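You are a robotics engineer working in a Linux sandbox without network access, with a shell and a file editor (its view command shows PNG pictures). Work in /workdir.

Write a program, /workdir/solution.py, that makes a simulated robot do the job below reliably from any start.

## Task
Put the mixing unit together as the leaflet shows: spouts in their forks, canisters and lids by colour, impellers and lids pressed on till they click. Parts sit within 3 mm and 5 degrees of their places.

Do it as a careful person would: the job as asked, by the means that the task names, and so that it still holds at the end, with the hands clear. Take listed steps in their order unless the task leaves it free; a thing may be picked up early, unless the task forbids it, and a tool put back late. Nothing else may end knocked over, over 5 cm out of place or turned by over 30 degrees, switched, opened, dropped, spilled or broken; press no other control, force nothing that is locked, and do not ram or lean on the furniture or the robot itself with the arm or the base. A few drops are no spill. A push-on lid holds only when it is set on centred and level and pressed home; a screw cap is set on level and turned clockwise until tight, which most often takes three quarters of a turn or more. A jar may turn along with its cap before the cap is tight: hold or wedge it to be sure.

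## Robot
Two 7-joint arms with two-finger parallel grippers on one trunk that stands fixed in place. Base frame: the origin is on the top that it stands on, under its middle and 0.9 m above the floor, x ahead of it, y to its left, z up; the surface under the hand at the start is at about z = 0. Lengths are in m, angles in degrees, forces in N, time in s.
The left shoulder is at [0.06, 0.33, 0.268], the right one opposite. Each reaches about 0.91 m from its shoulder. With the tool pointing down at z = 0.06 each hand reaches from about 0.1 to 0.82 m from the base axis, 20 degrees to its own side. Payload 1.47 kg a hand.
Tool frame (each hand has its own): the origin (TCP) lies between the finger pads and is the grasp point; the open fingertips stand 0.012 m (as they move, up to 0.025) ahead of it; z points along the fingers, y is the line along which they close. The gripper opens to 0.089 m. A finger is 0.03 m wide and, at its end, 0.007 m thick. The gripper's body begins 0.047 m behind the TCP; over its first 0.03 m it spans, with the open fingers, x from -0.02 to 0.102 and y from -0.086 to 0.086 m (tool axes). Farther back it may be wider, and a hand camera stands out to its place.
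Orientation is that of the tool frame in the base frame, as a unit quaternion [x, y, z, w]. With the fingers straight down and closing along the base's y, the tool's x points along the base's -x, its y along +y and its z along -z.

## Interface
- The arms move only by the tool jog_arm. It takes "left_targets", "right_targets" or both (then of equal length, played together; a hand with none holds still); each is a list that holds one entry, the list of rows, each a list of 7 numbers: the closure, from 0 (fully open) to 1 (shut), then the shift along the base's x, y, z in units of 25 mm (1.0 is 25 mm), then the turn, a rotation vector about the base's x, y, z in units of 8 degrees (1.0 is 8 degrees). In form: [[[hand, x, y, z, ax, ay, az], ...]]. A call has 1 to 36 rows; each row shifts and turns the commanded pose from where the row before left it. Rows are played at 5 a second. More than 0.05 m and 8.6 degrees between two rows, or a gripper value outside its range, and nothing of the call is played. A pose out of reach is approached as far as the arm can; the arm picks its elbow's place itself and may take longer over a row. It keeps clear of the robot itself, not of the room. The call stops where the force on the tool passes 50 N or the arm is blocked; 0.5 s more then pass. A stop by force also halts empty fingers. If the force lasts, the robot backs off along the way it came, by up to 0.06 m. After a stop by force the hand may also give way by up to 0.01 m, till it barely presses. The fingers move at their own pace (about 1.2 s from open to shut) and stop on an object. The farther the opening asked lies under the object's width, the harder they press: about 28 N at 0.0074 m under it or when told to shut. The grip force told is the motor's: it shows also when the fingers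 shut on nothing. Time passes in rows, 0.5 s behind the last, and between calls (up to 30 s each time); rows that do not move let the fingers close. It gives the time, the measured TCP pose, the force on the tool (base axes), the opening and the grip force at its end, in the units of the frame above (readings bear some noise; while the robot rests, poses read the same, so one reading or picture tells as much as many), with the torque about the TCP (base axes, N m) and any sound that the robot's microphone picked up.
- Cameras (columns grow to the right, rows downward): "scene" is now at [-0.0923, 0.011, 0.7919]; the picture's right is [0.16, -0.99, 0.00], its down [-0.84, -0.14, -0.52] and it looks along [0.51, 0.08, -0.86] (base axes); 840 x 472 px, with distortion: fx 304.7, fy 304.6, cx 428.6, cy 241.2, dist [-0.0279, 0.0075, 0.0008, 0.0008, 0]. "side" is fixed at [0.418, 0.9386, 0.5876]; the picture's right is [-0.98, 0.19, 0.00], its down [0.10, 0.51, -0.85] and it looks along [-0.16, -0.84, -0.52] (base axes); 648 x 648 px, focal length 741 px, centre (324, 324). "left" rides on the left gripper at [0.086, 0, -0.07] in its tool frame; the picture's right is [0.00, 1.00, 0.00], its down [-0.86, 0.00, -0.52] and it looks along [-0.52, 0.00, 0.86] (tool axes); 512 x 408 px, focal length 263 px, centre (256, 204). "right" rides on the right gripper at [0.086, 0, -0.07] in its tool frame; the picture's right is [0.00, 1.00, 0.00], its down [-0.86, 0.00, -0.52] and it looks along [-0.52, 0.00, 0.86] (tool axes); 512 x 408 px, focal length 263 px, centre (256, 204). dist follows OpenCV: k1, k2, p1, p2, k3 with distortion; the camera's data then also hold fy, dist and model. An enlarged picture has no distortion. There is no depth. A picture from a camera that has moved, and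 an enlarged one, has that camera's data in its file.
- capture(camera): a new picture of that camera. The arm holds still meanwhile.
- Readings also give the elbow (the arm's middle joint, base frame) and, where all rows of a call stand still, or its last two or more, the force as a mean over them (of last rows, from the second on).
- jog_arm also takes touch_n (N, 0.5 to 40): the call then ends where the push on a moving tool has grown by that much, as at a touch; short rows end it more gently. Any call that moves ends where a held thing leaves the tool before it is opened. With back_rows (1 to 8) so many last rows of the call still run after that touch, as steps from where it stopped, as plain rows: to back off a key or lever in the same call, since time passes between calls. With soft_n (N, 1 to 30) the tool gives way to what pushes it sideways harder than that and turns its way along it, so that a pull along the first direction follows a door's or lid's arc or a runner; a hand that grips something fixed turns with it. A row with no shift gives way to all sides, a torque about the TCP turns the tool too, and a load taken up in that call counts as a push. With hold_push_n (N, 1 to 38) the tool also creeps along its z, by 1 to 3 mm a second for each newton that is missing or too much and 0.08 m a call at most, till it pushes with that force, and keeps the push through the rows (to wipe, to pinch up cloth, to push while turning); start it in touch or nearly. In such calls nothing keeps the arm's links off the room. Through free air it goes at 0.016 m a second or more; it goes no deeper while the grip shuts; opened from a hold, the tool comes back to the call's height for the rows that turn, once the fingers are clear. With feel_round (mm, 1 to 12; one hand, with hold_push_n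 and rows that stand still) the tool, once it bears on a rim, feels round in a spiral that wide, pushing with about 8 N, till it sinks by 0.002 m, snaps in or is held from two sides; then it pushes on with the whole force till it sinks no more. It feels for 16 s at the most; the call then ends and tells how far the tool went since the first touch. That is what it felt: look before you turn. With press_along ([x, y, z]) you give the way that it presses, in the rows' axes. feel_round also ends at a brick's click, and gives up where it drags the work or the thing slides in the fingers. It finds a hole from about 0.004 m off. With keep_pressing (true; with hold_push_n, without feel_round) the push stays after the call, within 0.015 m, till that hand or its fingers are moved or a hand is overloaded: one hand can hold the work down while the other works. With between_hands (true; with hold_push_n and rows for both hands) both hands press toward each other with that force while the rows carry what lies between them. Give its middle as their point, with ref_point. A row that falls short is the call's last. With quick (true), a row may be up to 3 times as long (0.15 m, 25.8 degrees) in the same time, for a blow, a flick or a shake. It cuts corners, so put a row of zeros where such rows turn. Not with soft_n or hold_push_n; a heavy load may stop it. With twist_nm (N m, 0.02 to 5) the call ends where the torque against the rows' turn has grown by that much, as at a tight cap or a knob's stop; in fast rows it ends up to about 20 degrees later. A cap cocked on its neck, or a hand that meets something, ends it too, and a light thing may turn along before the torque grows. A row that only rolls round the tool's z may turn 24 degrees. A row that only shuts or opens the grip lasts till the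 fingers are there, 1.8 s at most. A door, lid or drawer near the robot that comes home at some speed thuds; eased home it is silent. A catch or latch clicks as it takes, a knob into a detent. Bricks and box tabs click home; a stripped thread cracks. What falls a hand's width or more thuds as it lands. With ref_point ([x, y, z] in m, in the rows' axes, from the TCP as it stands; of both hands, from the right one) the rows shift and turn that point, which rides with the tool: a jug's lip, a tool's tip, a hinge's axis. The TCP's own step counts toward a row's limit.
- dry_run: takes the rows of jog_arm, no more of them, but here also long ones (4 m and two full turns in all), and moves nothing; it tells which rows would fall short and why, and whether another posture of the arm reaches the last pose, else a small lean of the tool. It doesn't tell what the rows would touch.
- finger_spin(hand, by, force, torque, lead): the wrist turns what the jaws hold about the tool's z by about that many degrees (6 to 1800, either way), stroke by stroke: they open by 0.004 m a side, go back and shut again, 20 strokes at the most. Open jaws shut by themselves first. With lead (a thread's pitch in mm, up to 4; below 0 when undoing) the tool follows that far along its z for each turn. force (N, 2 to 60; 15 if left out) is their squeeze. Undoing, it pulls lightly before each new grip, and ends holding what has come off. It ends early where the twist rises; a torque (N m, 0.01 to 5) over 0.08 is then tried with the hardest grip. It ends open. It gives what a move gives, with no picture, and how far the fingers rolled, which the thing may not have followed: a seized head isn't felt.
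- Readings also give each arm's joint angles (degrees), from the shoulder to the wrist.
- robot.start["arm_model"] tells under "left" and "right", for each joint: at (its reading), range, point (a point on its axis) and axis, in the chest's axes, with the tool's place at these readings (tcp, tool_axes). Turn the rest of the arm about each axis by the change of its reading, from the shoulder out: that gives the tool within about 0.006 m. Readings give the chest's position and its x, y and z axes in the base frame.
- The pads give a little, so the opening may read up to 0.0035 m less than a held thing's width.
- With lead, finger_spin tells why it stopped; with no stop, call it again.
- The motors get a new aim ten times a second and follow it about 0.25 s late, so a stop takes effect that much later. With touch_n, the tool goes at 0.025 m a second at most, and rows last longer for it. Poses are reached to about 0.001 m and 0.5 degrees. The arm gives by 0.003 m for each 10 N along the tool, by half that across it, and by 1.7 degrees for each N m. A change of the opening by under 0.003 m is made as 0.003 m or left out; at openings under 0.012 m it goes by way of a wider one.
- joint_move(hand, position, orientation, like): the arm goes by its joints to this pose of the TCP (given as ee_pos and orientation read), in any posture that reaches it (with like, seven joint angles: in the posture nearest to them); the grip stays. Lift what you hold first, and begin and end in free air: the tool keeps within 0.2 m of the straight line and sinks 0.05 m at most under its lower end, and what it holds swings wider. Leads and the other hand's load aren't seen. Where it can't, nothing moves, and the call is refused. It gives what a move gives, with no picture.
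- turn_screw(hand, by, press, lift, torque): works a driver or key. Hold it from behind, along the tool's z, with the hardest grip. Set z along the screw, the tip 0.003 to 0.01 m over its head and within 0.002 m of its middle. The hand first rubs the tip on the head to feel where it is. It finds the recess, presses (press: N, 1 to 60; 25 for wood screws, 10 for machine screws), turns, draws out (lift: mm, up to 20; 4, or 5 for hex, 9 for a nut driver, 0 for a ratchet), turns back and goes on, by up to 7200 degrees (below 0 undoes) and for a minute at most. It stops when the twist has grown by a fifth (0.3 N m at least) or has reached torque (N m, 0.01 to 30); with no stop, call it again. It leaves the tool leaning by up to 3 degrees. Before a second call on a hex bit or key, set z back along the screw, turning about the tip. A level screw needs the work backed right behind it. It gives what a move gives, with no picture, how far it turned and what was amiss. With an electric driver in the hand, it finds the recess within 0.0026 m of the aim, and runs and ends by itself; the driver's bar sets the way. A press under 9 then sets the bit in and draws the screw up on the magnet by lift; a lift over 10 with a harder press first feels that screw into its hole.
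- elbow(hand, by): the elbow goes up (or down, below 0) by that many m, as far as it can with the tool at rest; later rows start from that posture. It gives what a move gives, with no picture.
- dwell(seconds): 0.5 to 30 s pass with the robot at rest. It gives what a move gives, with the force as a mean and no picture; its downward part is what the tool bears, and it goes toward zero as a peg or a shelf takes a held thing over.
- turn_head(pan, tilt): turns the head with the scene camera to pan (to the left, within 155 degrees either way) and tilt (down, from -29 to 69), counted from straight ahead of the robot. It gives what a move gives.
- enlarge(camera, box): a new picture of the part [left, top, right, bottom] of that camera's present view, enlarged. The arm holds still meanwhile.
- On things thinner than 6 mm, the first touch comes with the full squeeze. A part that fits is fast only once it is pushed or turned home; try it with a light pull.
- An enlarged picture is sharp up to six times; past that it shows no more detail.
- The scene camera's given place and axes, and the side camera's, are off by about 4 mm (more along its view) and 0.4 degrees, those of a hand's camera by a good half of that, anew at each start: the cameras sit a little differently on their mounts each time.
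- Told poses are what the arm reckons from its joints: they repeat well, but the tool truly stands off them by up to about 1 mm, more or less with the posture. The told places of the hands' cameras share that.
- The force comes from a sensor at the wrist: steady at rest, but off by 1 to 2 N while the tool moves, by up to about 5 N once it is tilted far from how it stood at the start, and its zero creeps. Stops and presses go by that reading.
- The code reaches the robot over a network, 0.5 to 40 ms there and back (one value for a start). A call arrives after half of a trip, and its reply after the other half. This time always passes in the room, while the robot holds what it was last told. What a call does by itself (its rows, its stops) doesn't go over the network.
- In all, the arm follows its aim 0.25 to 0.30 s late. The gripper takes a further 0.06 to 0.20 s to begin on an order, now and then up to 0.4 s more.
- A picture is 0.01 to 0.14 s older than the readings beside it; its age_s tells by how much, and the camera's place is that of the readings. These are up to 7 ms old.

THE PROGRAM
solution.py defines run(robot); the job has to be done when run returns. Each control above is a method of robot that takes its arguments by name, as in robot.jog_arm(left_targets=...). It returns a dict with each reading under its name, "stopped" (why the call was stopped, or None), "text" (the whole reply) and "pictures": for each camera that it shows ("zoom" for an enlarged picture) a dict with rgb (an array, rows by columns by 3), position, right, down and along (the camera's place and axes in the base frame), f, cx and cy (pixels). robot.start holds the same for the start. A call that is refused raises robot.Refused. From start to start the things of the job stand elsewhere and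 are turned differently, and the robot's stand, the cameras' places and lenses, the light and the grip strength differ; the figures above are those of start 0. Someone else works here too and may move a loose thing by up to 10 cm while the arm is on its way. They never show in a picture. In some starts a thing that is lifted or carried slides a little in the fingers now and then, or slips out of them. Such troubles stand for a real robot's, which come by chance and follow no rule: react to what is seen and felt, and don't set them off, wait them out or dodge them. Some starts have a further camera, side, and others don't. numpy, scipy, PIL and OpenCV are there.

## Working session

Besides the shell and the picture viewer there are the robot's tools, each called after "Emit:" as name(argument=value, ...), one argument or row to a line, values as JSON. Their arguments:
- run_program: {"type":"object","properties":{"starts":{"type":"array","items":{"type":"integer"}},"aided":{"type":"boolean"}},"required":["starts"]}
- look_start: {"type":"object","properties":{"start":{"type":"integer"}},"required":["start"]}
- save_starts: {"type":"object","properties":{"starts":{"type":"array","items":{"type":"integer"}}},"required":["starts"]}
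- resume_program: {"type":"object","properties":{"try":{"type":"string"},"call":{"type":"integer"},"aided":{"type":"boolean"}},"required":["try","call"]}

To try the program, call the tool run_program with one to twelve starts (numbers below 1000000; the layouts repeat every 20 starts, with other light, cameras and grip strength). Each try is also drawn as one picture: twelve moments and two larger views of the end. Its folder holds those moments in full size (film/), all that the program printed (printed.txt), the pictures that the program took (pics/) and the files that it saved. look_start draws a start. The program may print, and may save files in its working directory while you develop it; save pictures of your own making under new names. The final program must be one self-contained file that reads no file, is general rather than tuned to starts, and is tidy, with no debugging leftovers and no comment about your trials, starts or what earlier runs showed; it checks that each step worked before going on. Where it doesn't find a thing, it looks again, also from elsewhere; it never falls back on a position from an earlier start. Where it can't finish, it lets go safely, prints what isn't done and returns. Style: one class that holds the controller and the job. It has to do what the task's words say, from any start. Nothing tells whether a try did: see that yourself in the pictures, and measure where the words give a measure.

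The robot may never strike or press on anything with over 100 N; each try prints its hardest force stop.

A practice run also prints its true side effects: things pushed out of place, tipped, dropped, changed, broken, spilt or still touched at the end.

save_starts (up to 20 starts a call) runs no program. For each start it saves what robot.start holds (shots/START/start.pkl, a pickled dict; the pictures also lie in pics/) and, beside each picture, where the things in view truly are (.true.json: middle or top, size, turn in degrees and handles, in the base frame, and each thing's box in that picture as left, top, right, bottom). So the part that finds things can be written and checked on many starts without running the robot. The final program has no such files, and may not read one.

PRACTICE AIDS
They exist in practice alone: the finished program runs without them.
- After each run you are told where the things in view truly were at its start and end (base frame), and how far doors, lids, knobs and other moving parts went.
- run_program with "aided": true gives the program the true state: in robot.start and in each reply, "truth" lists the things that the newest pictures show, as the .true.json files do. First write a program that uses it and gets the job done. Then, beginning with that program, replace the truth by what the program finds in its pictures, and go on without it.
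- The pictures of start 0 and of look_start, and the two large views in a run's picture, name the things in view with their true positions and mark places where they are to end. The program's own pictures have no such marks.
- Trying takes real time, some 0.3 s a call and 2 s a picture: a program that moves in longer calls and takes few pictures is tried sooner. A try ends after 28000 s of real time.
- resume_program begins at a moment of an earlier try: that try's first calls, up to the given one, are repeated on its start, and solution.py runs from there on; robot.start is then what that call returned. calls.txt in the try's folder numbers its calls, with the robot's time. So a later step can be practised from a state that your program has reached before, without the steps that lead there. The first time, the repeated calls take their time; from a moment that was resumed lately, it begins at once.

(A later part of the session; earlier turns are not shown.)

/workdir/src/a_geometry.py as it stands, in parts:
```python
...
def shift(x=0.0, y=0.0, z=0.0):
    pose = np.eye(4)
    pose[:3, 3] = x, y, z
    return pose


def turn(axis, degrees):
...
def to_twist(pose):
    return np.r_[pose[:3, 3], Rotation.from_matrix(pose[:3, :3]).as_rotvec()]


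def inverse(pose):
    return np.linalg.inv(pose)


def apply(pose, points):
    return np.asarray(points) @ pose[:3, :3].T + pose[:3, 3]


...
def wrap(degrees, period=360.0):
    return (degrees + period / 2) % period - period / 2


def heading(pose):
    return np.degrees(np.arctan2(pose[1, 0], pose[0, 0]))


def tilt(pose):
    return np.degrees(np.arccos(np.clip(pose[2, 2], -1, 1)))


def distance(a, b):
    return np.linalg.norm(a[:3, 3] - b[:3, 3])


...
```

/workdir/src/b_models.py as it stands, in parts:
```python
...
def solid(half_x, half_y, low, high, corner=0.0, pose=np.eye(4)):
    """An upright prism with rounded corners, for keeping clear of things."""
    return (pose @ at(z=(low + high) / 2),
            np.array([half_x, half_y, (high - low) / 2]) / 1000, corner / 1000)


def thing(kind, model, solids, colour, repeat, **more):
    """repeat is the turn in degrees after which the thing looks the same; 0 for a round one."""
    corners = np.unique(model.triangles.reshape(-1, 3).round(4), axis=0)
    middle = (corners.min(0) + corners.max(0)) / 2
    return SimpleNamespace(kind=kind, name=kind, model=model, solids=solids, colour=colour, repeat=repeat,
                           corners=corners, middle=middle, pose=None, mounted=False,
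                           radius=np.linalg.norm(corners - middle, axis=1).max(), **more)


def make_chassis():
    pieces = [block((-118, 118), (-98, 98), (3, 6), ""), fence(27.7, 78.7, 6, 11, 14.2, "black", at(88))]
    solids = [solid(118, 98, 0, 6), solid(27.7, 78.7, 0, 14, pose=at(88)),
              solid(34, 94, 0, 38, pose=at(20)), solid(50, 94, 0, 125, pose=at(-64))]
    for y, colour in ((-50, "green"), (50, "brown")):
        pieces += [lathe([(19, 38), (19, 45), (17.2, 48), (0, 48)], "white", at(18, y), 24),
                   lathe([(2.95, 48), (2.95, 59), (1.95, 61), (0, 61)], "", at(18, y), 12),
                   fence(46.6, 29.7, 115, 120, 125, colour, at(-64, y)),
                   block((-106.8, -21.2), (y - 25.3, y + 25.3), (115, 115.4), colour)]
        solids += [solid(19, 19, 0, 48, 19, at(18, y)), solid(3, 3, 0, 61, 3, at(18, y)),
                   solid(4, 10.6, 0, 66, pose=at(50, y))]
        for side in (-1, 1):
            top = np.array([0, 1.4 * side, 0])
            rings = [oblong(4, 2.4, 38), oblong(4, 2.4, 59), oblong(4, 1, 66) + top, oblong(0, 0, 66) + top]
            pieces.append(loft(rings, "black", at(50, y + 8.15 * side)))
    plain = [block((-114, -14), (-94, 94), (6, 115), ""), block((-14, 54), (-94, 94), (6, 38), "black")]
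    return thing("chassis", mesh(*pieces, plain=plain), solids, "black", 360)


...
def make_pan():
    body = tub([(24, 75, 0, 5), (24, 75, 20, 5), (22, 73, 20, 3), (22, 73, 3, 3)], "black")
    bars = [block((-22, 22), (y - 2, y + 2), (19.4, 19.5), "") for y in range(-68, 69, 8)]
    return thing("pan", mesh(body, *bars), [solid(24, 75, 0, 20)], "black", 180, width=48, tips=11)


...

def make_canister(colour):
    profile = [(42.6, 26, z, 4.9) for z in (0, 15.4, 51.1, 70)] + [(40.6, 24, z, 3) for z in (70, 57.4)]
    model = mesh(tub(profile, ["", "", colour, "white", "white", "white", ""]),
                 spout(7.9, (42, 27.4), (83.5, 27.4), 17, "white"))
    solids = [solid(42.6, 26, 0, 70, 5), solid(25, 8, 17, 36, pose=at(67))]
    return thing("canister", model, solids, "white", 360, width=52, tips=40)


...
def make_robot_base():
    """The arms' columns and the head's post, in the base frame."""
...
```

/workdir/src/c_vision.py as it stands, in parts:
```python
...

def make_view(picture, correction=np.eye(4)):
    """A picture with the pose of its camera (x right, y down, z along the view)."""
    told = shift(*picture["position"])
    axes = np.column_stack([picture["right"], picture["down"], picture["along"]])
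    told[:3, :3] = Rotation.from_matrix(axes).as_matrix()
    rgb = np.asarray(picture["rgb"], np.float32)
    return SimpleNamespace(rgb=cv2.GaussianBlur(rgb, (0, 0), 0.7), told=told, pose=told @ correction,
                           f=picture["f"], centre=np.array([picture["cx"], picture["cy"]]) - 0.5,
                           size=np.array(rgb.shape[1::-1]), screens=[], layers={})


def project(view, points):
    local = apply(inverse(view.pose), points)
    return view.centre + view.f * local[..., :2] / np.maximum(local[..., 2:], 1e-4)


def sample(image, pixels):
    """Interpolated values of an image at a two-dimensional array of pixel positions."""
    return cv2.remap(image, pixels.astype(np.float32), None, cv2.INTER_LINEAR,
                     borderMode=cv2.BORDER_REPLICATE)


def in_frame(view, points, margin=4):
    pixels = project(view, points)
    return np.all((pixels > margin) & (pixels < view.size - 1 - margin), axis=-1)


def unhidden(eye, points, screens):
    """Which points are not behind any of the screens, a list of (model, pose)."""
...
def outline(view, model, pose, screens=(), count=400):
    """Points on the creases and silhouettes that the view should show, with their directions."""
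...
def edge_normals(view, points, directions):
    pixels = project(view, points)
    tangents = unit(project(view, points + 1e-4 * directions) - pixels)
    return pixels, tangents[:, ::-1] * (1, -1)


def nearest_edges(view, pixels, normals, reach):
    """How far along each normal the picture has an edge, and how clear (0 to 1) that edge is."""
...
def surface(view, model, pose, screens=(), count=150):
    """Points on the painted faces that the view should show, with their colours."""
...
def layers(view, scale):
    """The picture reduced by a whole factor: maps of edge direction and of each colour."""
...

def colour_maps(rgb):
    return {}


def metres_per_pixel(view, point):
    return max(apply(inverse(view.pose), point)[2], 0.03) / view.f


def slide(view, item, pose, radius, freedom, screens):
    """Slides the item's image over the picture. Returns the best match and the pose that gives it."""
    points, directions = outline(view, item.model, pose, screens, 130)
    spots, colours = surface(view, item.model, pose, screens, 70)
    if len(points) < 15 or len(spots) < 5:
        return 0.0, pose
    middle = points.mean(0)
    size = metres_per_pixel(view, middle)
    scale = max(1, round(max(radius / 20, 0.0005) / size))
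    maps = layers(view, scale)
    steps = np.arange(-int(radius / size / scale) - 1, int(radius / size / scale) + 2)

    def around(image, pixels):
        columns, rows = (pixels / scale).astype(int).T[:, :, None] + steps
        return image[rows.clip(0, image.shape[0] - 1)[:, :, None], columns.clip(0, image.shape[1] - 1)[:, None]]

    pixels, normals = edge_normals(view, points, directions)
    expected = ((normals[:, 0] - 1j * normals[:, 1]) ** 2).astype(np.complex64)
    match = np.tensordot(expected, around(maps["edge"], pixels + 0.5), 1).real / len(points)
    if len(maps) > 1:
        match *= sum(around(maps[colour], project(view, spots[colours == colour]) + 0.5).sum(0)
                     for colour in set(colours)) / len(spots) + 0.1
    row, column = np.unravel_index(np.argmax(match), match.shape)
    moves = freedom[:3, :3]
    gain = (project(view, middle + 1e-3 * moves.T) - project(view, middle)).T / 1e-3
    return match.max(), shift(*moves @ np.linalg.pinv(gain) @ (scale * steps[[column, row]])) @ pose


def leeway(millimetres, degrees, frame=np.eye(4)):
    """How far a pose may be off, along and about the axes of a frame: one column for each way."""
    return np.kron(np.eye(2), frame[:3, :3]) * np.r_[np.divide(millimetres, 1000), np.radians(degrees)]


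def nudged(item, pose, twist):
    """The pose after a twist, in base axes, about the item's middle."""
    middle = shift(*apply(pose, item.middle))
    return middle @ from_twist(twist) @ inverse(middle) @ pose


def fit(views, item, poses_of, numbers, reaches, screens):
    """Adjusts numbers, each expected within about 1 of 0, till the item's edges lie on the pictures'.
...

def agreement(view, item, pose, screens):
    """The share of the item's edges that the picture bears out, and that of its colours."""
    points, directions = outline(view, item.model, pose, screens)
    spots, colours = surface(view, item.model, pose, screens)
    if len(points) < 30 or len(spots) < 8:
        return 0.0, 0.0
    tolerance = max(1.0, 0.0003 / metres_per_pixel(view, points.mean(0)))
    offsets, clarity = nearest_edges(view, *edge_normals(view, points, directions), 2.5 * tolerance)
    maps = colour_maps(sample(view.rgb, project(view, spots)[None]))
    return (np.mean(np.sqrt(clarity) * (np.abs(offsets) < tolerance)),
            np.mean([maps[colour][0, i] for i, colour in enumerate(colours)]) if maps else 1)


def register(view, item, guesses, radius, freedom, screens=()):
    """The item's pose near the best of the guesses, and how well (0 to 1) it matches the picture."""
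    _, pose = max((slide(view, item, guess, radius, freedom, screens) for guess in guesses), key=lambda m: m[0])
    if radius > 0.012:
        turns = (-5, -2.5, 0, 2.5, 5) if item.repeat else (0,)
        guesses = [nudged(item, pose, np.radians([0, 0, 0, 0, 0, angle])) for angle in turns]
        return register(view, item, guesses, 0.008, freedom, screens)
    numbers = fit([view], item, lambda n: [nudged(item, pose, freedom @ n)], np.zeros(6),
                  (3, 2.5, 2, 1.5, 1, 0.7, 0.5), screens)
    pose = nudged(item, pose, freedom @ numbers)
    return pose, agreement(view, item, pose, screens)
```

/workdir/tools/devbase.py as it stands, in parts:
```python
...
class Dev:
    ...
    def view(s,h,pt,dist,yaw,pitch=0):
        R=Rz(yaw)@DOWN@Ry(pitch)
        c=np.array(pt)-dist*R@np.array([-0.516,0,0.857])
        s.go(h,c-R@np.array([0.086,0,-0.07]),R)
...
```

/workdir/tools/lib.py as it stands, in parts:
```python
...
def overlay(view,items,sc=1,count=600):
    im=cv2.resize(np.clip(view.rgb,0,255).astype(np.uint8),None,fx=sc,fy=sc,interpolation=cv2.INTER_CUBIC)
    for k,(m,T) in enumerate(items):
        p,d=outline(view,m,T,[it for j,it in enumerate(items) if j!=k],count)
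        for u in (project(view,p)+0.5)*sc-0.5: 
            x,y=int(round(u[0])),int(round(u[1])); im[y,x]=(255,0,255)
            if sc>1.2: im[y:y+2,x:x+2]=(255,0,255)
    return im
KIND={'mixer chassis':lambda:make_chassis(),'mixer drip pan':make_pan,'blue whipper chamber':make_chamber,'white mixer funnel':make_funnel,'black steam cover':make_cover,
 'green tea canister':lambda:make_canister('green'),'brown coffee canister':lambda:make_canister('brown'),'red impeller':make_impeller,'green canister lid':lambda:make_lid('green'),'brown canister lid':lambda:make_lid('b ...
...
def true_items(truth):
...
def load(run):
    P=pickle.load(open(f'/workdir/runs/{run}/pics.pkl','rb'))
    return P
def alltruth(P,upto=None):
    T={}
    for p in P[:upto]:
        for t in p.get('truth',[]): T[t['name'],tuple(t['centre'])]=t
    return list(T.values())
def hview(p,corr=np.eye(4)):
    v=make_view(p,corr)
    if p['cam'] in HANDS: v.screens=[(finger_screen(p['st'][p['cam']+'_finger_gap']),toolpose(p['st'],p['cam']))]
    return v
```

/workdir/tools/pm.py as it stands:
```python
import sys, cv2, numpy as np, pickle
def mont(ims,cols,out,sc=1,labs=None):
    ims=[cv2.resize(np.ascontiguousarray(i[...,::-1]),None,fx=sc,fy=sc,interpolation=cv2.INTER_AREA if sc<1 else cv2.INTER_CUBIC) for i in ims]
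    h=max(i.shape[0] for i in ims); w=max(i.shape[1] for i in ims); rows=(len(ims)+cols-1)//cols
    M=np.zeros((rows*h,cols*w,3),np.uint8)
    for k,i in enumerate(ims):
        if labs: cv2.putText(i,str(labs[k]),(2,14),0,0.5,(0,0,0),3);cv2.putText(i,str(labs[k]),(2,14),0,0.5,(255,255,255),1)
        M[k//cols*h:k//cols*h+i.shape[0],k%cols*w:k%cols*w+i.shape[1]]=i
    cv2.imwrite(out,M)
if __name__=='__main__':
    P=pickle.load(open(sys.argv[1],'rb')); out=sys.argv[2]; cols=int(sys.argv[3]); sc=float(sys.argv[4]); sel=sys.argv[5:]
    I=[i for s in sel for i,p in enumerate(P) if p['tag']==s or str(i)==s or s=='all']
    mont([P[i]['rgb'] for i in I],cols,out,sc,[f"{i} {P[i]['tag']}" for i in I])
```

```bash
cd /workdir && python - <<'E'
import re
s=open('src/c_vision.py').read()
s=s.replace('''def colour_maps(rgb):
    return {}
''','''def colour_maps(rgb):
    """For each named colour, how well (0 to 1) each pixel matches it."""
    hue, saturation, value = cv2.split(cv2.cvtColor(rgb, cv2.COLOR_RGB2HSV))
    saturation = 100 * saturation * value / (value + 20)
    hue = wrap(hue - 120) + 120
    maps = {}
    for colour, bands in COLOURS.items():
        maps[colour] = 1
        for channel, (low, high), fade in zip((hue, saturation, value), bands, (6, 12, 40)):
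            maps[colour] *= np.clip(1 + np.minimum(channel - low, high - channel) / fade, 0, 1)
    return maps
''')
s=s.replace('''def make_view(picture''','''COLOURS = {  # hue in degrees, saturation in per cent, value
    "red": ((-12, 9), (48, 100), (90, 255)),
    "brown": ((17, 30), (33, 62), (50, 150)),
    "tan": ((25, 35), (38, 56), (170, 255)),
    "green": ((80, 150), (24, 100), (50, 255)),
    "blue": ((190, 230), (22, 100), (40, 255)),
    "white": ((-60, 300), (0, 22), (125, 255)),
    "black": ((-60, 300), (0, 17), (0, 90)),
}


def make_view(picture''')
s=s.replace('''    if len(maps) > 1:
        match *= sum(around(maps[colour], project(view, spots[colours == colour]) + 0.5).sum(0)
                     for colour in set(colours)) / len(spots) + 0.1
''','''    match *= 0.1 + sum(around(maps[colour], project(view, spots[colours == colour]) + 0.5).sum(0)
                       for colour in set(colours)) / len(spots)
''')
s=s.replace(" if maps else 1)",")")
s+='''

def seeds(view, item, height, count):
    """Places at a height where the view shows a patch of the item's colour and size."""
    cell = 0.004
    xs, ys = np.meshgrid(np.arange(-0.1, 0.9, cell), np.arange(-0.8, 0.9, cell))
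    points = np.dstack([xs, ys, np.full_like(xs, height)])
    visible = in_frame(view, points)
    patch = sample(layers(view, 2)[item.colour], (project(view, points) - 0.5) / 2) * visible
    inner, outer = (cv2.GaussianBlur(patch, (0, 0), k * item.patch / cell) for k in (1, 2.5))
    score = (inner - 0.9 * outer) * visible
    peaks = (score > 0.06) & (score == cv2.dilate(score, np.ones((9, 9), np.uint8)))
    return points[peaks][np.argsort(-score[peaks])[:count]]


def discover(view, item, stance, screens, count=5):
    """Matches of the item anywhere in the view; stance is how it stands, but for place and heading."""
    spot = apply(stance, item.spot)
    period = item.repeat if tilt(stance) < 1 else 360
    turns = np.arange(0, period or 1, min(12, np.degrees(0.012 / item.radius)))
    freedom = leeway((10, 10, 0.3), (0.1, 0.1, 5 if period else 0.1))
    for seed in seeds(view, item, spot[2], count):
        guesses = [shift(*seed) @ turn("z", angle) @ shift(*-spot) @ stance for angle in turns]
        yield register(view, item, guesses, max(0.025, 1.3 * item.patch), freedom, screens)
'''
open('src/c_vision.py','w').write(s)
s=open('src/b_models.py').read()
s=s.replace('''    return SimpleNamespace(kind=kind, name=kind, model=model, solids=solids, colour=colour, repeat=repeat,
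                           corners=corners, middle=middle, pose=None, mounted=False,''','''    shown = model.areas * (model.colours == colour) * np.clip(model.normals[:, 2] + 0.1, 0, 1)
    return SimpleNamespace(kind=kind, name=kind, model=model, solids=solids, colour=colour, repeat=repeat,
                           corners=corners, middle=middle, pose=None, mounted=False,
                           spot=np.average(model.triangles.mean(1), 0, shown), patch=0.35 * np.sqrt(shown.sum()),''')
s=s.replace('solids, "black", 360)','solids, "green", 360)')
s=s.replace('''"white", "white", "white", ""]),''','''"white", "white", "white", powder]),''')
s=s.replace('''def make_canister(colour):
''','''def make_canister(colour):
    powder = "tan" if colour == "green" else "brown"
''')
s=s.replace('''thing("canister", model, solids, "white", 360''','''thing("canister", model, solids, powder, 360''')
open('src/b_models.py','w').write(s)
E
cat > tools/det.py <<'E'
from lib import *
KIND['mixing unit leaflet']=make_leaflet
R={}
for s in (20,22,26,29,31,33,39):
    P=load(f'006_start{s}')
    items=true_items(alltruth(P))
    for k in (0,1,2,6):
        v=hview(P[k]); v.screens.append((make_robot_base().model,np.eye(4)))
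        for name in KIND:
            its=[i for i in items if i.name==name]
            if not its: continue
            it=its[0]; t=time.time()
            found=list(discover(v,it,shift(z=it.pose[2,3]),[])); t=time.time()-t
            r=R.setdefault(name,dict(good=[],bad=[],miss=[],t=[])); r['t'].append(t)
            hit=set()
            for rank,(pose,(e,c)) in enumerate(found):
                ok=[j for j,i in enumerate(its) if distance(pose,i.pose)<(0.025 if k<2 else 0.012) and (not i.repeat or abs(wrap(heading(pose)-heading(i.pose),i.repeat))<5)]
                r['good' if ok else 'bad'].append((round(e,2),round(float(c),2),s,k,rank)); hit|=set(ok)
            for j,i in enumerate(its):
                if j not in hit and in_frame(v,apply(i.pose,i.corners)).all(): r['miss'].append((s,k))
for n,r in R.items():
    f=lambda L:' '.join(f'{a:.2f}/{b:.2f}@{s},{k},{q}' for a,b,s,k,q in L)
    print(n,len(r['good']),'t',np.mean(r['t']).round(2),'miss',r['miss'],'maxrank',max([g[4] for g in r['good']]+[0]))
    print('   good',f(sorted(r['good'],key=lambda g:g[0]*g[1])[:6])); print('   bad',f(sorted(r['bad'],key=lambda g:-g[0]*g[1])[:5]))
E
cd tools; export OMP_NUM_THREADS=1; time python det.py
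```

```text
mixer chassis 14 t 0.74 miss [] maxrank 0
   good 0.49/0.96@26,1,0 0.52/0.94@31,1,0 0.55/0.91@33,0,0 0.56/0.93@31,0,0 0.58/0.94@26,0,0 0.64/0.89@29,1,0
   bad 0.36/0.39@22,1,1 0.33/0.28@29,6,0 0.27/0.32@26,1,1 0.37/0.20@29,1,2 0.20/0.37@31,1,1
mixer drip pan 10 t 0.42 miss [(20, 1), (29, 6), (33, 1), (33, 6), (39, 1)] maxrank 4
   good 0.18/0.18@26,1,4 0.59/0.40@22,1,1 0.75/0.38@39,6,3 0.80/0.50@31,6,2 0.59/0.71@29,1,1 0.72/0.61@31,1,2
   bad 0.72/0.62@29,6,2 0.64/0.69@33,6,2 0.42/0.99@26,0,0 0.30/1.00@20,0,0 0.45/0.66@33,1,3
blue whipper chamber 36 t 0.26 miss [] maxrank 3
   good 0.75/0.73@26,2,0 0.73/0.78@26,2,1 0.81/0.74@39,2,0 0.80/0.82@39,2,1 0.96/0.69@33,0,1 0.97/0.73@31,2,0
   bad 0.59/0.30@29,1,2 0.17/0.82@20,0,0 0.64/0.19@20,2,2 0.38/0.31@39,0,3 0.19/0.34@39,1,0
white mixer funnel 23 t 0.13 miss [(20, 0), (20, 2), (26, 2), (29, 2), (31, 0), (33, 0), (39, 2)] maxrank 4
   good 0.77/0.93@39,2,3 0.81/0.90@26,2,2 0.85/0.97@22,2,3 0.93/0.90@31,2,2 0.89/0.96@31,2,3 0.97/0.89@26,0,2
   bad 0.53/1.00@33,2,4 0.50/1.00@22,2,4 0.48/1.00@31,2,4 0.49/0.96@20,2,3 0.48/0.90@39,1,3
black steam cover 12 t 0.1 miss [(20, 0), (20, 0), (20, 1), (20, 2), (22, 0), (22, 0), (26, 0), (26, 0), (26, 2), (29, 0), (29, 0), (31, 0), (31, 0), (33, 0), (33, 0), (39, 0), (39, 0)] maxrank 4
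   good 0.65/0.78@39,2,3 0.77/0.70@39,2,2 0.77/0.75@26,2,4 0.94/0.70@33,2,3 0.95/0.70@31,2,3 0.92/0.81@22,2,2
   bad 0.83/1.00@20,0,1 0.48/0.98@29,1,1 0.45/0.97@20,1,3 0.47/0.86@31,1,0 0.45/0.85@22,0,2
green tea canister 3 t 0.43 miss [(20, 1), (20, 6), (26, 1), (29, 1), (29, 6), (31, 1), (31, 6), (33, 1), (33, 6), (39, 1), (39, 6)] maxrank 0
   good 0.77/0.80@26,6,0 0.77/0.93@22,1,0 0.86/0.87@22,6,0
   bad 0.85/0.88@39,6,0 0.84/0.79@39,1,0 0.82/0.80@31,6,0 0.78/0.84@33,6,0 0.79/0.80@31,1,0
brown coffee canister 2 t 0.68 miss [(20, 1), (20, 6), (22, 1), (22, 6), (26, 1), (26, 6), (29, 1), (29, 6), (31, 1), (31, 6), (33, 1), (33, 6), (39, 1), (39, 6)] maxrank 2
   good 0.90/0.74@39,0,2 0.80/0.92@31,0,1
   bad 0.90/0.83@31,6,0 0.89/0.83@22,6,1 0.85/0.83@33,1,3 0.82/0.80@22,1,3 0.79/0.80@26,1,3
red impeller 28 t 0.03 miss [] maxrank 1
   good 0.76/0.79@39,2,0 0.81/0.76@39,2,1 0.86/0.73@31,2,1 0.81/0.79@33,2,0 0.89/0.74@31,2,0 0.85/0.79@20,2,0
   bad 0.28/0.13@26,1,2 0.26/0.12@26,1,0 0.24/0.13@26,6,0 0.15/0.13@26,1,3 0.14/0.12@26,1,4
green canister lid 14 t 0.19 miss [] maxrank 1
   good 0.61/0.96@39,2,0 0.69/0.99@33,0,1 0.76/0.95@33,2,0 0.79/0.96@31,0,1 0.79/0.99@22,0,1 0.79/1.00@20,0,1
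   bad 0.94/0.97@31,1,0 0.93/0.98@31,0,0 0.86/0.98@29,0,0 0.86/0.96@29,1,0 0.78/0.97@22,1,0
brown canister lid 13 t 0.3 miss [(31, 1)] maxrank 2
   good 0.73/0.92@26,6,0 0.74/0.94@20,6,0 0.72/1.00@29,1,1 0.81/0.98@29,6,0 0.85/0.94@20,1,0 0.92/0.87@31,6,1
   bad 0.96/0.96@26,1,2 0.93/0.97@29,2,3 0.90/0.96@39,1,1 0.89/0.96@29,0,0 0.88/0.97@29,1,0
mixing unit leaflet 0 t 0.7 miss [] maxrank 0
   good 
   bad 0.48/0.80@20,2,0 0.37/0.89@20,0,1 0.28/0.89@20,1,0 0.26/0.84@20,1,2 0.25/0.86@29,1,1
real	1m38.202s
user	1m38.087s
sys	0m0.244s
```

```bash
cd /workdir/tools && cat > det2.py <<'E'
from lib import *
ims=[]
for s,k in ((39,6),(33,6),(29,6),(22,6)):
    P=load(f'006_start{s}'); items=true_items(alltruth(P))
    v=hview(P[k]); L=[]
    for it in items:
        if it.kind not in('canister','pan'): continue
        pose,sc=max(discover(v,it,shift(z=0.004),[]),key=lambda m:m[1][0]*m[1][1])
        print(s,it.name,np.round(sc,2),to_twist(inverse(it.pose)@pose)*([1000]*3+[57.3]*3)); L.append((it.model,pose))
    ims.append(overlay(v,L,1.5))
mont(ims,2,'../tmp/m.png')
E
python det2.py
```

```text
39 mixer drip pan [0.75 0.38] [ 2.24 11.65 -0.01 -0.    0.   -0.34]
39 green tea canister [0.85 0.88] [   2.31    2.14    0.06   -0.01   -0.04 -179.89]
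39 brown coffee canister [0.71 0.84] [-168.19 -277.04    0.06    0.     -0.    178.31]
33 mixer drip pan [0.64 0.69] [ -1.46 -17.61  -0.04  -0.     0.01 178.86]
33 green tea canister [0.78 0.84] [  2.     2.02  -0.16   0.02   0.05 179.94]
33 brown coffee canister [0.77 0.79] [  2.09   1.43  -0.13   0.02  -0.01 179.83]
29 mixer drip pan [0.72 0.62] [  -1.25  -14.32    0.05    0.     -0.02 -179.97]
29 green tea canister [0.66 0.83] [  -6.06    0.29    0.03    0.01    0.01 -179.82]
29 brown coffee canister [0.59 0.74] [  -3.19    2.34   -0.04   -0.02    0.04 -180.  ]
22 mixer drip pan [0.78 0.59] [-1.67  0.08 -0.02 -0.   -0.   -0.48]
22 green tea canister [0.86 0.87] [ 0.21 -1.77 -0.09  0.03  0.   -0.22]
22 brown coffee canister [0.89 0.83] [   0.8     1.58   -0.21   -0.      0.03 -179.9 ]
```

View /workdir/tmp/m.png

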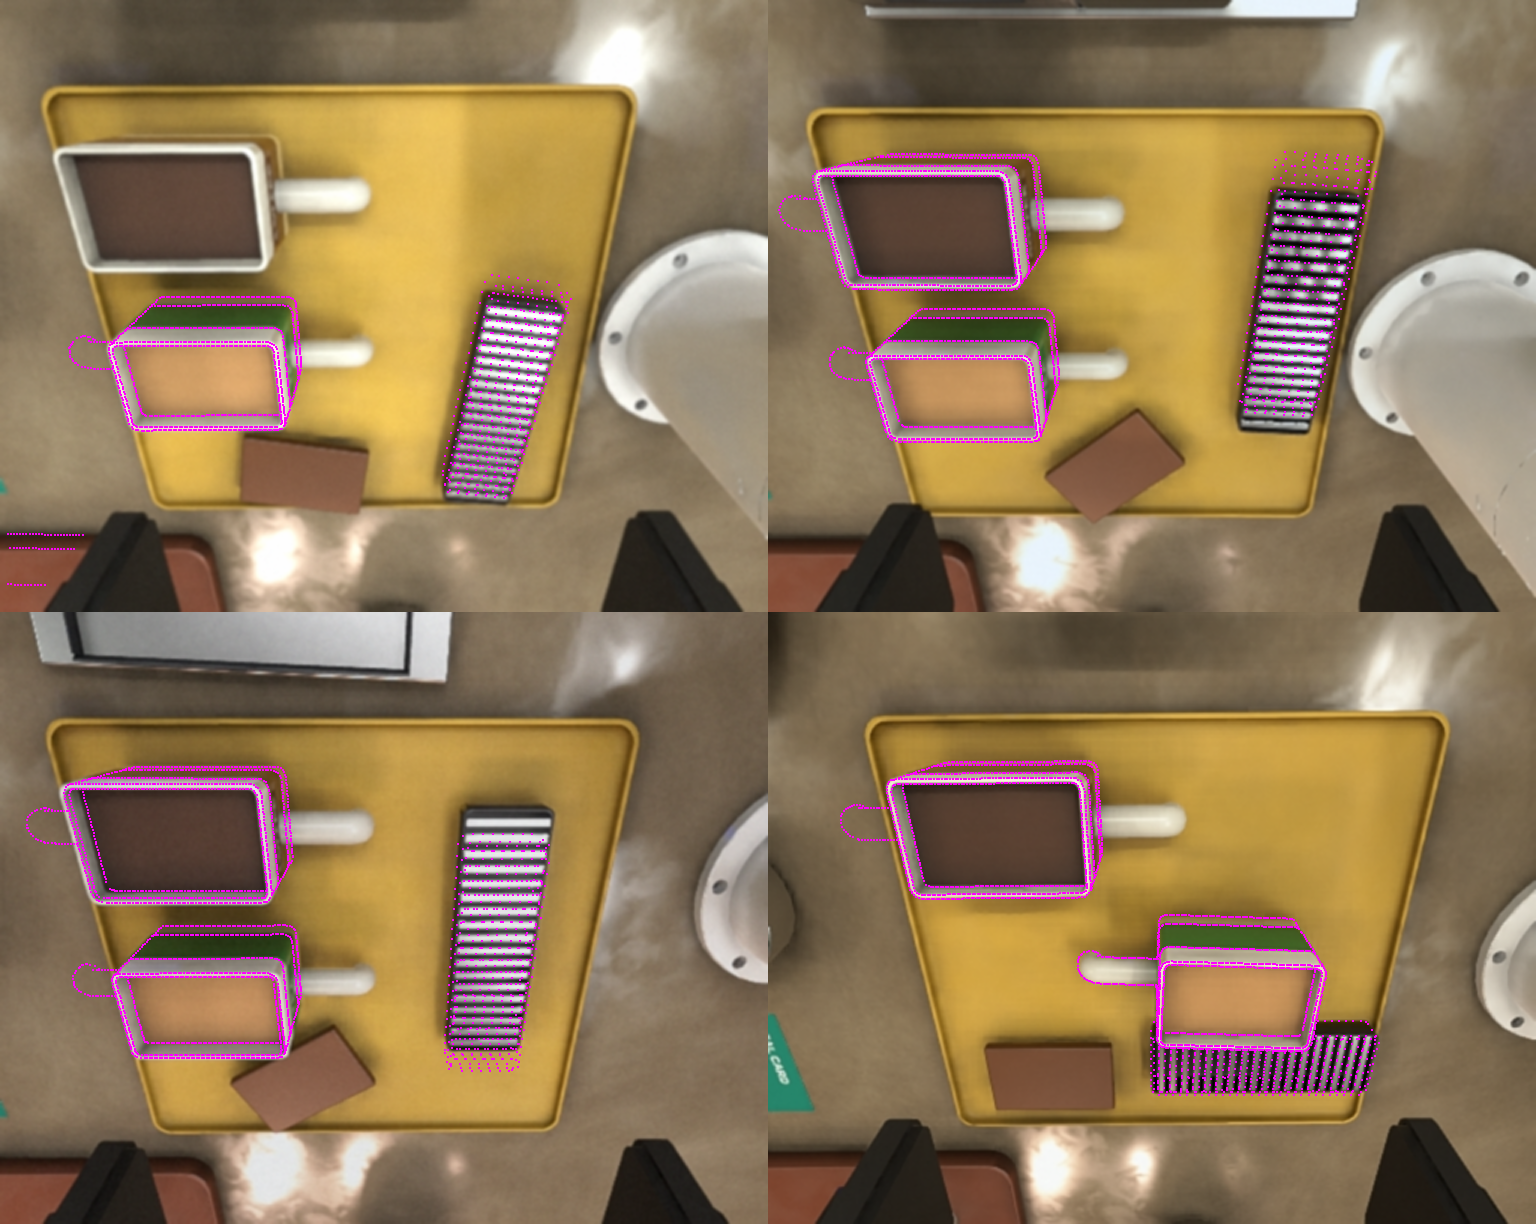

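```bash
cd /workdir && python - <<'E'
s=open('src/c_vision.py').read()
s=s.replace('''    "green": ((80''','''    "yellow": ((39, 58), (52, 100), (90, 255)),
    "green": ((80''').replace('''    "black": ((-60, 300), (0, 17), (0, 90)),
''','''    "grey": ((-60, 300), (0, 20), (0, 255)),
    "black": ((-60, 300), (0, 17), (0, 90)),
''')
i=s.index('def agreement')
s=s[:i]+'''def agreement(view, item, pose, screens):
    """How much (0 to 1) of the item's edges and colours the picture bears out."""
    points, directions = outline(view, item.model, pose, screens)
    spots, colours = surface(view, item.model, pose, screens, 300)
    if len(points) < 30 or len(spots) < 8:
        return 0.0
    tolerance = max(1.0, 0.0003 / metres_per_pixel(view, points.mean(0)))
    offsets, clarity = nearest_edges(view, *edge_normals(view, points, directions), 2.5 * tolerance)
    maps = colour_maps(sample(view.rgb, project(view, spots)[None]))
    return float(np.mean(np.sqrt(clarity) * (np.abs(offsets) < tolerance))
                 * np.mean([maps[colour][0, i] for i, colour in enumerate(colours)]))


def refine(view, item, pose, freedom, screens):
    """The item's pose within a few mm of the given one, and how well it matches the picture."""
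    numbers = fit([view], item, lambda n: [nudged(item, pose, freedom @ n)], np.zeros(6),
                  (3, 2.5, 2, 1.5, 1, 0.7, 0.5), screens)
    pose = nudged(item, pose, freedom @ numbers)
    return agreement(view, item, pose, screens), pose


def best(matches):
    return max(matches, key=lambda match: match[0], default=(0.0, None))


def register(view, item, guesses, radius, freedom, screens):
    """The match and the pose of the item within a radius of the best of the guesses."""
    _, pose = best(slide(view, item, guess, radius, freedom, screens) for guess in guesses)
    if radius > 0.012:
        turns = (-5, -2.5, 0, 2.5, 5) if item.repeat else (0,)
        guesses = [nudged(item, pose, np.radians([0, 0, 0, 0, 0, angle])) for angle in turns]
        return register(view, item, guesses, 0.011, freedom, screens)
    return refine(view, item, pose, freedom, screens)


def seeds(view, item, height, screens, count):
    """Places at a height with a patch of the item's colour and size; those on a tray come first."""
    cell = 0.004
    xs, ys = np.meshgrid(np.arange(-0.1, 0.9, cell), np.arange(-0.8, 0.9, cell))
    points = np.dstack([xs, ys, np.full_like(xs, height)])
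    visible = in_frame(view, points)
    patch, tray = (sample(layers(view, 2)[colour], (project(view, points) - 0.5) / 2) * visible
                   for colour in (item.colour, "yellow"))
    inner, outer = (cv2.GaussianBlur(patch, (0, 0), k * item.patch / cell) for k in (1, 2.5))
    score = (inner - 0.9 * outer) * visible * (1 + 6 * cv2.GaussianBlur(tray, (0, 0), 0.03 / cell))
    peaks = (score > 0.06) & (score == cv2.dilate(score, np.ones((9, 9), np.uint8)))
    points = points[peaks][np.argsort(-score[peaks])]
    return points[unhidden(view.pose[:3, 3], points, [*view.screens, *screens])][:count]


def discover(view, item, stance, screens, count=5):
    """The best match of the item anywhere in the view; stance is how it stands, but for place and heading."""
    spot = apply(stance, item.spot)
    period = item.repeat if tilt(stance) < 1 else 360
    turns = np.arange(0, period or 1, min(12, np.degrees(0.012 / item.radius)))
    freedom = leeway((10, 10, 0.3), (0.1, 0.1, 5 if period else 0.1))
    matches = []
    for seed in seeds(view, item, spot[2], screens, count):
        guesses = [shift(*seed) @ turn("z", angle) @ shift(*-spot) @ stance for angle in turns]
        score, pose = register(view, item, guesses, max(0.025, 0.6 * item.radius), freedom, screens)
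        if item.repeat == 360:
            score, pose = best([(score, pose), refine(view, item, pose @ turn("z", 180), freedom, screens)])
        if in_frame(view, apply(pose, item.corners)).mean() > 0.7:
            matches.append((score, pose))
    return best(matches)
'''
open('src/c_vision.py','w').write(s)
s=open('src/b_models.py').read()
s=s.replace('(22, 73, 3, 3)], "black")','(22, 73, 3, 3)], "grey")').replace('(19.4, 19.5), "")','(19.4, 19.5), "grey")').replace('[solid(24, 75, 0, 20)], "black"','[solid(24, 75, 0, 20)], "grey"')
open('src/b_models.py','w').write(s)
E
cat > tools/det.py <<'E'
from lib import *
R={}
for s in (20,22,26,29,31,33,39):
    P=load(f'006_start{s}')
    items=true_items(alltruth(P))
    for k in map(int,sys.argv[1:]):
        v=hview(P[k]); v.screens.append((make_robot_base().model,np.eye(4)))
        for it in items:
            t=time.time()
            scr=[(o.model,o.pose) for o in items if o is not it and (o.kind=='chassis' or o.name==it.name)]
            sc,pose=discover(v,it,shift(z=it.pose[2,3]),scr); t=time.time()-t
            r=R.setdefault(it.name,dict(good=[],bad=[],miss=[],t=[])); r['t'].append(t)
            ok=pose is not None and distance(pose,it.pose)<(0.025 if k<2 else 0.007) and (not it.repeat or abs(wrap(heading(pose)-heading(it.pose),it.repeat))<5)
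            if pose is not None: r['good' if ok else 'bad'].append((sc,s,k,round(distance(pose,it.pose)*1000)))
            if not ok and in_frame(v,apply(it.pose,it.corners)).all(): r['miss'].append((s,k))
for n,r in R.items():
    f=lambda L:' '.join(f'{a:.2f}@{s},{k},{q}' for a,s,k,q in L)
    print(n,len(r['good']),'t',np.mean(r['t']).round(2),'miss',r['miss'])
    print('   good',f(sorted(r['good'])[:4]),'   bad',f(sorted(r['bad'])[::-1][:4]))
E
cd tools; export OMP_NUM_THREADS=1; (python det.py 0 1 > ../tmp/a.txt &  python det.py 2 6 > ../tmp/b.txt; wait); cat ../tmp/a.txt; echo; cat ../tmp/b.txt
```

```text
mixer chassis 14 t 1.16 miss []
   good 0.47@31,0,5 0.48@31,1,7 0.49@33,0,6 0.54@26,0,9    bad 
mixer drip pan 5 t 0.51 miss [(20, 1), (39, 1)]
   good 0.15@26,1,18 0.34@33,1,10 0.55@31,1,11 0.56@22,1,11    bad 0.36@39,1,266 0.26@26,0,785 0.21@33,0,543 0.20@29,0,564
blue whipper chamber 9 t 0.41 miss [(20, 0), (22, 0), (22, 0), (26, 0), (29, 0), (33, 0), (39, 0)]
   good 0.75@33,0,5 0.78@26,0,9 0.78@31,0,4 0.81@31,0,3    bad 0.97@20,1,86 0.97@29,0,86 0.96@39,0,119 0.96@20,0,84
white mixer funnel 3 t 0.16 miss [(20, 0), (20, 0), (22, 0), (22, 0), (26, 0), (26, 0), (29, 0), (29, 0), (31, 0), (31, 0), (33, 0), (33, 0), (39, 0)]
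   good 0.89@29,1,9 0.92@20,1,3 0.95@39,0,4    bad 0.99@20,0,88 0.99@20,0,86 0.99@20,1,89 0.98@29,0,88
black steam cover 2 t 0.14 miss [(20, 0), (20, 0), (22, 0), (22, 0), (26, 0), (26, 0), (29, 0), (29, 0), (31, 0), (31, 0), (33, 0), (33, 0), (39, 0), (39, 0)]
   good 0.76@29,1,10 0.80@20,1,4    bad 0.90@29,0,70 0.89@20,0,88 0.89@20,1,89 0.88@20,0,86
green tea canister 7 t 0.86 miss []
   good 0.58@20,1,7 0.63@29,1,18 0.68@33,1,8 0.71@31,1,9    bad 0.13@29,0,605 0.08@26,0,517 0.08@22,0,316 0.06@31,0,476
brown coffee canister 9 t 0.96 miss [(20, 1)]
   good 0.34@20,0,6 0.62@39,1,5 0.65@29,1,15 0.73@22,0,10    bad 0.24@20,1,150 0.12@39,0,190 0.10@29,0,203 0.08@26,0,328
red impeller 12 t 0.03 miss [(22, 0)]
   good 0.69@31,0,3 0.70@20,0,3 0.70@20,0,2 0.71@22,0,8    bad 0.70@22,0,69 0.03@26,1,1177 0.03@26,1,1150
green canister lid 7 t 0.21 miss []
   good 0.73@33,0,6 0.80@39,0,5 0.81@20,0,3 0.82@29,0,8    bad 0.35@20,1,632 0.33@39,1,625 0.28@22,1,638 0.27@29,1,643
brown canister lid 7 t 0.37 miss []
   good 0.73@29,1,20 0.78@20,1,7 0.80@31,1,11 0.86@33,1,7    bad 0.62@22,0,157 0.56@31,0,167 0.44@29,0,171 0.24@26,0,469

mixer chassis 0 t 0.39 miss []
   good     bad 0.04@20,2,518 0.04@29,2,213 0.03@31,2,271 0.02@22,6,261
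mixer drip pan 5 t 0.57 miss [(20, 6), (39, 6)]
   good 0.65@22,6,1 0.67@33,6,2 0.71@26,6,7 0.75@29,6,2    bad 0.25@39,6,60 0.24@39,2,701 0.23@20,2,755 0.22@26,2,688
blue whipper chamber 7 t 0.18 miss [(20, 2), (22, 2), (22, 2), (26, 2), (29, 2), (31, 2), (33, 2)]
   good 0.59@26,2,3 0.60@39,2,2 0.67@39,2,2 0.81@29,2,1    bad 1.00@20,2,87 0.87@33,2,107 0.85@31,2,125 0.84@29,2,85
white mixer funnel 4 t 0.18 miss [(20, 2), (22, 2), (26, 2), (29, 2), (29, 2), (31, 2), (31, 2), (33, 2), (39, 2), (39, 2)]
   good 0.74@26,2,2 0.89@33,2,3 0.91@22,2,3 0.92@20,2,2    bad 0.99@29,2,86 0.99@29,2,87 0.97@20,2,89 0.91@22,2,84
black steam cover 5 t 0.15 miss [(20, 2), (20, 2), (22, 2), (26, 2), (26, 2), (29, 2), (31, 2), (33, 2), (39, 2)]
   good 0.68@39,2,3 0.82@31,2,3 0.83@33,2,4 0.87@29,2,1    bad 0.91@20,2,89 0.89@22,2,95 0.88@29,2,68 0.87@20,2,85
green tea canister 7 t 0.73 miss []
   good 0.64@29,6,6 0.64@26,6,2 0.69@20,6,3 0.75@33,6,3    bad 0.09@33,2,429 0.08@29,2,595 0.07@39,2,434 0.05@26,2,432
brown coffee canister 7 t 0.87 miss []
   good 0.49@20,6,2 0.51@29,6,6 0.63@39,6,3 0.69@33,6,3    bad 0.11@29,2,543 0.08@33,2,278 0.06@39,2,494 0.06@20,2,594
red impeller 14 t 0.03 miss []
   good 0.64@39,2,1 0.67@39,2,0 0.69@31,2,4 0.70@31,2,4    bad 0.02@26,6,858 0.02@26,6,836
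green canister lid 7 t 0.14 miss []
   good 0.57@39,2,3 0.71@33,2,4 0.91@26,2,2 0.94@22,2,2    bad 0.13@22,6,644 0.12@29,6,633 0.12@33,6,632 0.12@31,6,635
brown canister lid 6 t 0.34 miss [(31, 6)]
   good 0.67@20,6,4 0.77@26,6,4 0.80@29,6,3 0.83@39,6,2    bad 0.84@31,6,10 0.21@22,2,815 0.18@33,2,655 0.12@39,2,627
```

```bash
cd /workdir && df -h . | tail -1; du -sh runs/006_start22 runs/006_start22/*; ls runs/006_start22/pics | head -30; cat runs/006_start22/calls.txt | cut -c1-150 | head -12; cd tools; python - <<'E'
from lib import *
N={}
for i in range(20):
    for f in glob.glob(f'/workdir/shots/{i}/pics/*.true.json'):
        for t in json.load(open(f))['things']:
            if t['foot_top_z'][1]>0.09: N.setdefault(t['name'],[]).append(t['centre']+t['size']+[t['foot_top_z'][1]])
for k,v in N.items(): print(k,np.min(v,0),np.max(v,0)[:2])
for i in range(0,20,3):
    s=pickle.load(open(f'/workdir/shots/{i}/start.pkl','rb')); print({k:(round(p['f']),p['rgb'].shape[:2]) for k,p in s['pictures'].items()},s['head pan, tilt'],s['pictures']['scene']['position'])
E
```

```text
/dev/vda        252G  1.8G   80G   3% /
17M	runs/006_start22
000_left.json
000_left.png
000_right.json
000_right.png
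000_scene.json
000_scene.png
000_side.json
000_side.png
006_zoom.json
006_zoom.png
008_zoom.json
008_zoom.png
012_zoom.json
012_zoom.png
015_zoom.json
015_zoom.png
019_zoom.json
019_zoom.png
022_zoom.json
022_zoom.png
028_zoom.json
028_zoom.png
032_zoom.json
032_zoom.png
035_zoom.json
035_zoom.png
039_zoom.json
039_zoom.png
1 3.3 s jog_arm
2 4.5 s elbow
3 6.8 s jog_arm
4 8.5 s elbow
5 8.5 s enlarge
6 9.5 s dwell
7 9.5 s enlarge
8 10.5 s dwell
9 13.4 s jog_arm
10 13.4 s enlarge
11 14.5 s dwell
12 17.4 s jog_arm
mixer chassis [0.22 0.04 0.06 0.2  0.24 0.12 0.12] [0.37 0.21]
mixing unit leaflet [ 0.56 -0.23  0.13  0.42  0.19  0.27  0.27] [ 0.6  -0.08]
{'scene': (305, (472, 840)), 'right': (263, (408, 512)), 'left': (263, (408, 512)), 'side': (741, (648, 648))} [9.2, 58.8] [-0.09  0.01  0.79]
{'scene': (396, (472, 840)), 'right': (263, (408, 512)), 'left': (263, (408, 512)), 'side': (742, (648, 648))} [25.3, 61.7] [-0.1   0.03  0.79]
{'scene': (315, (472, 840)), 'right': (263, (408, 512)), 'left': (263, (408, 512)), 'side': (657, (648, 648))} [8.2, 64.9] [-0.1   0.01  0.79]
{'scene': (330, (472, 840)), 'right': (263, (408, 512)), 'left': (263, (408, 512)), 'side': (690, (648, 648))} [18.8, 62.6] [-0.1   0.02  0.79]
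{'scene': (380, (472, 840)), 'right': (263, (408, 512)), 'left': (263, (408, 512)), 'side': (793, (648, 648))} [14.0, 63.2] [-0.1   0.02  0.79]
{'scene': (409, (472, 840)), 'right': (263, (408, 512)), 'left': (263, (408, 512)), 'side': (820, (648, 648))} [8.5, 61.2] [-0.09  0.01  0.79]
{'scene': (385, (472, 840)), 'right': (263, (408, 512)), 'left': (263, (408, 512)), 'side': (768, (648, 648))} [17.2, 63.5] [-0.1   0.02  0.79]
```

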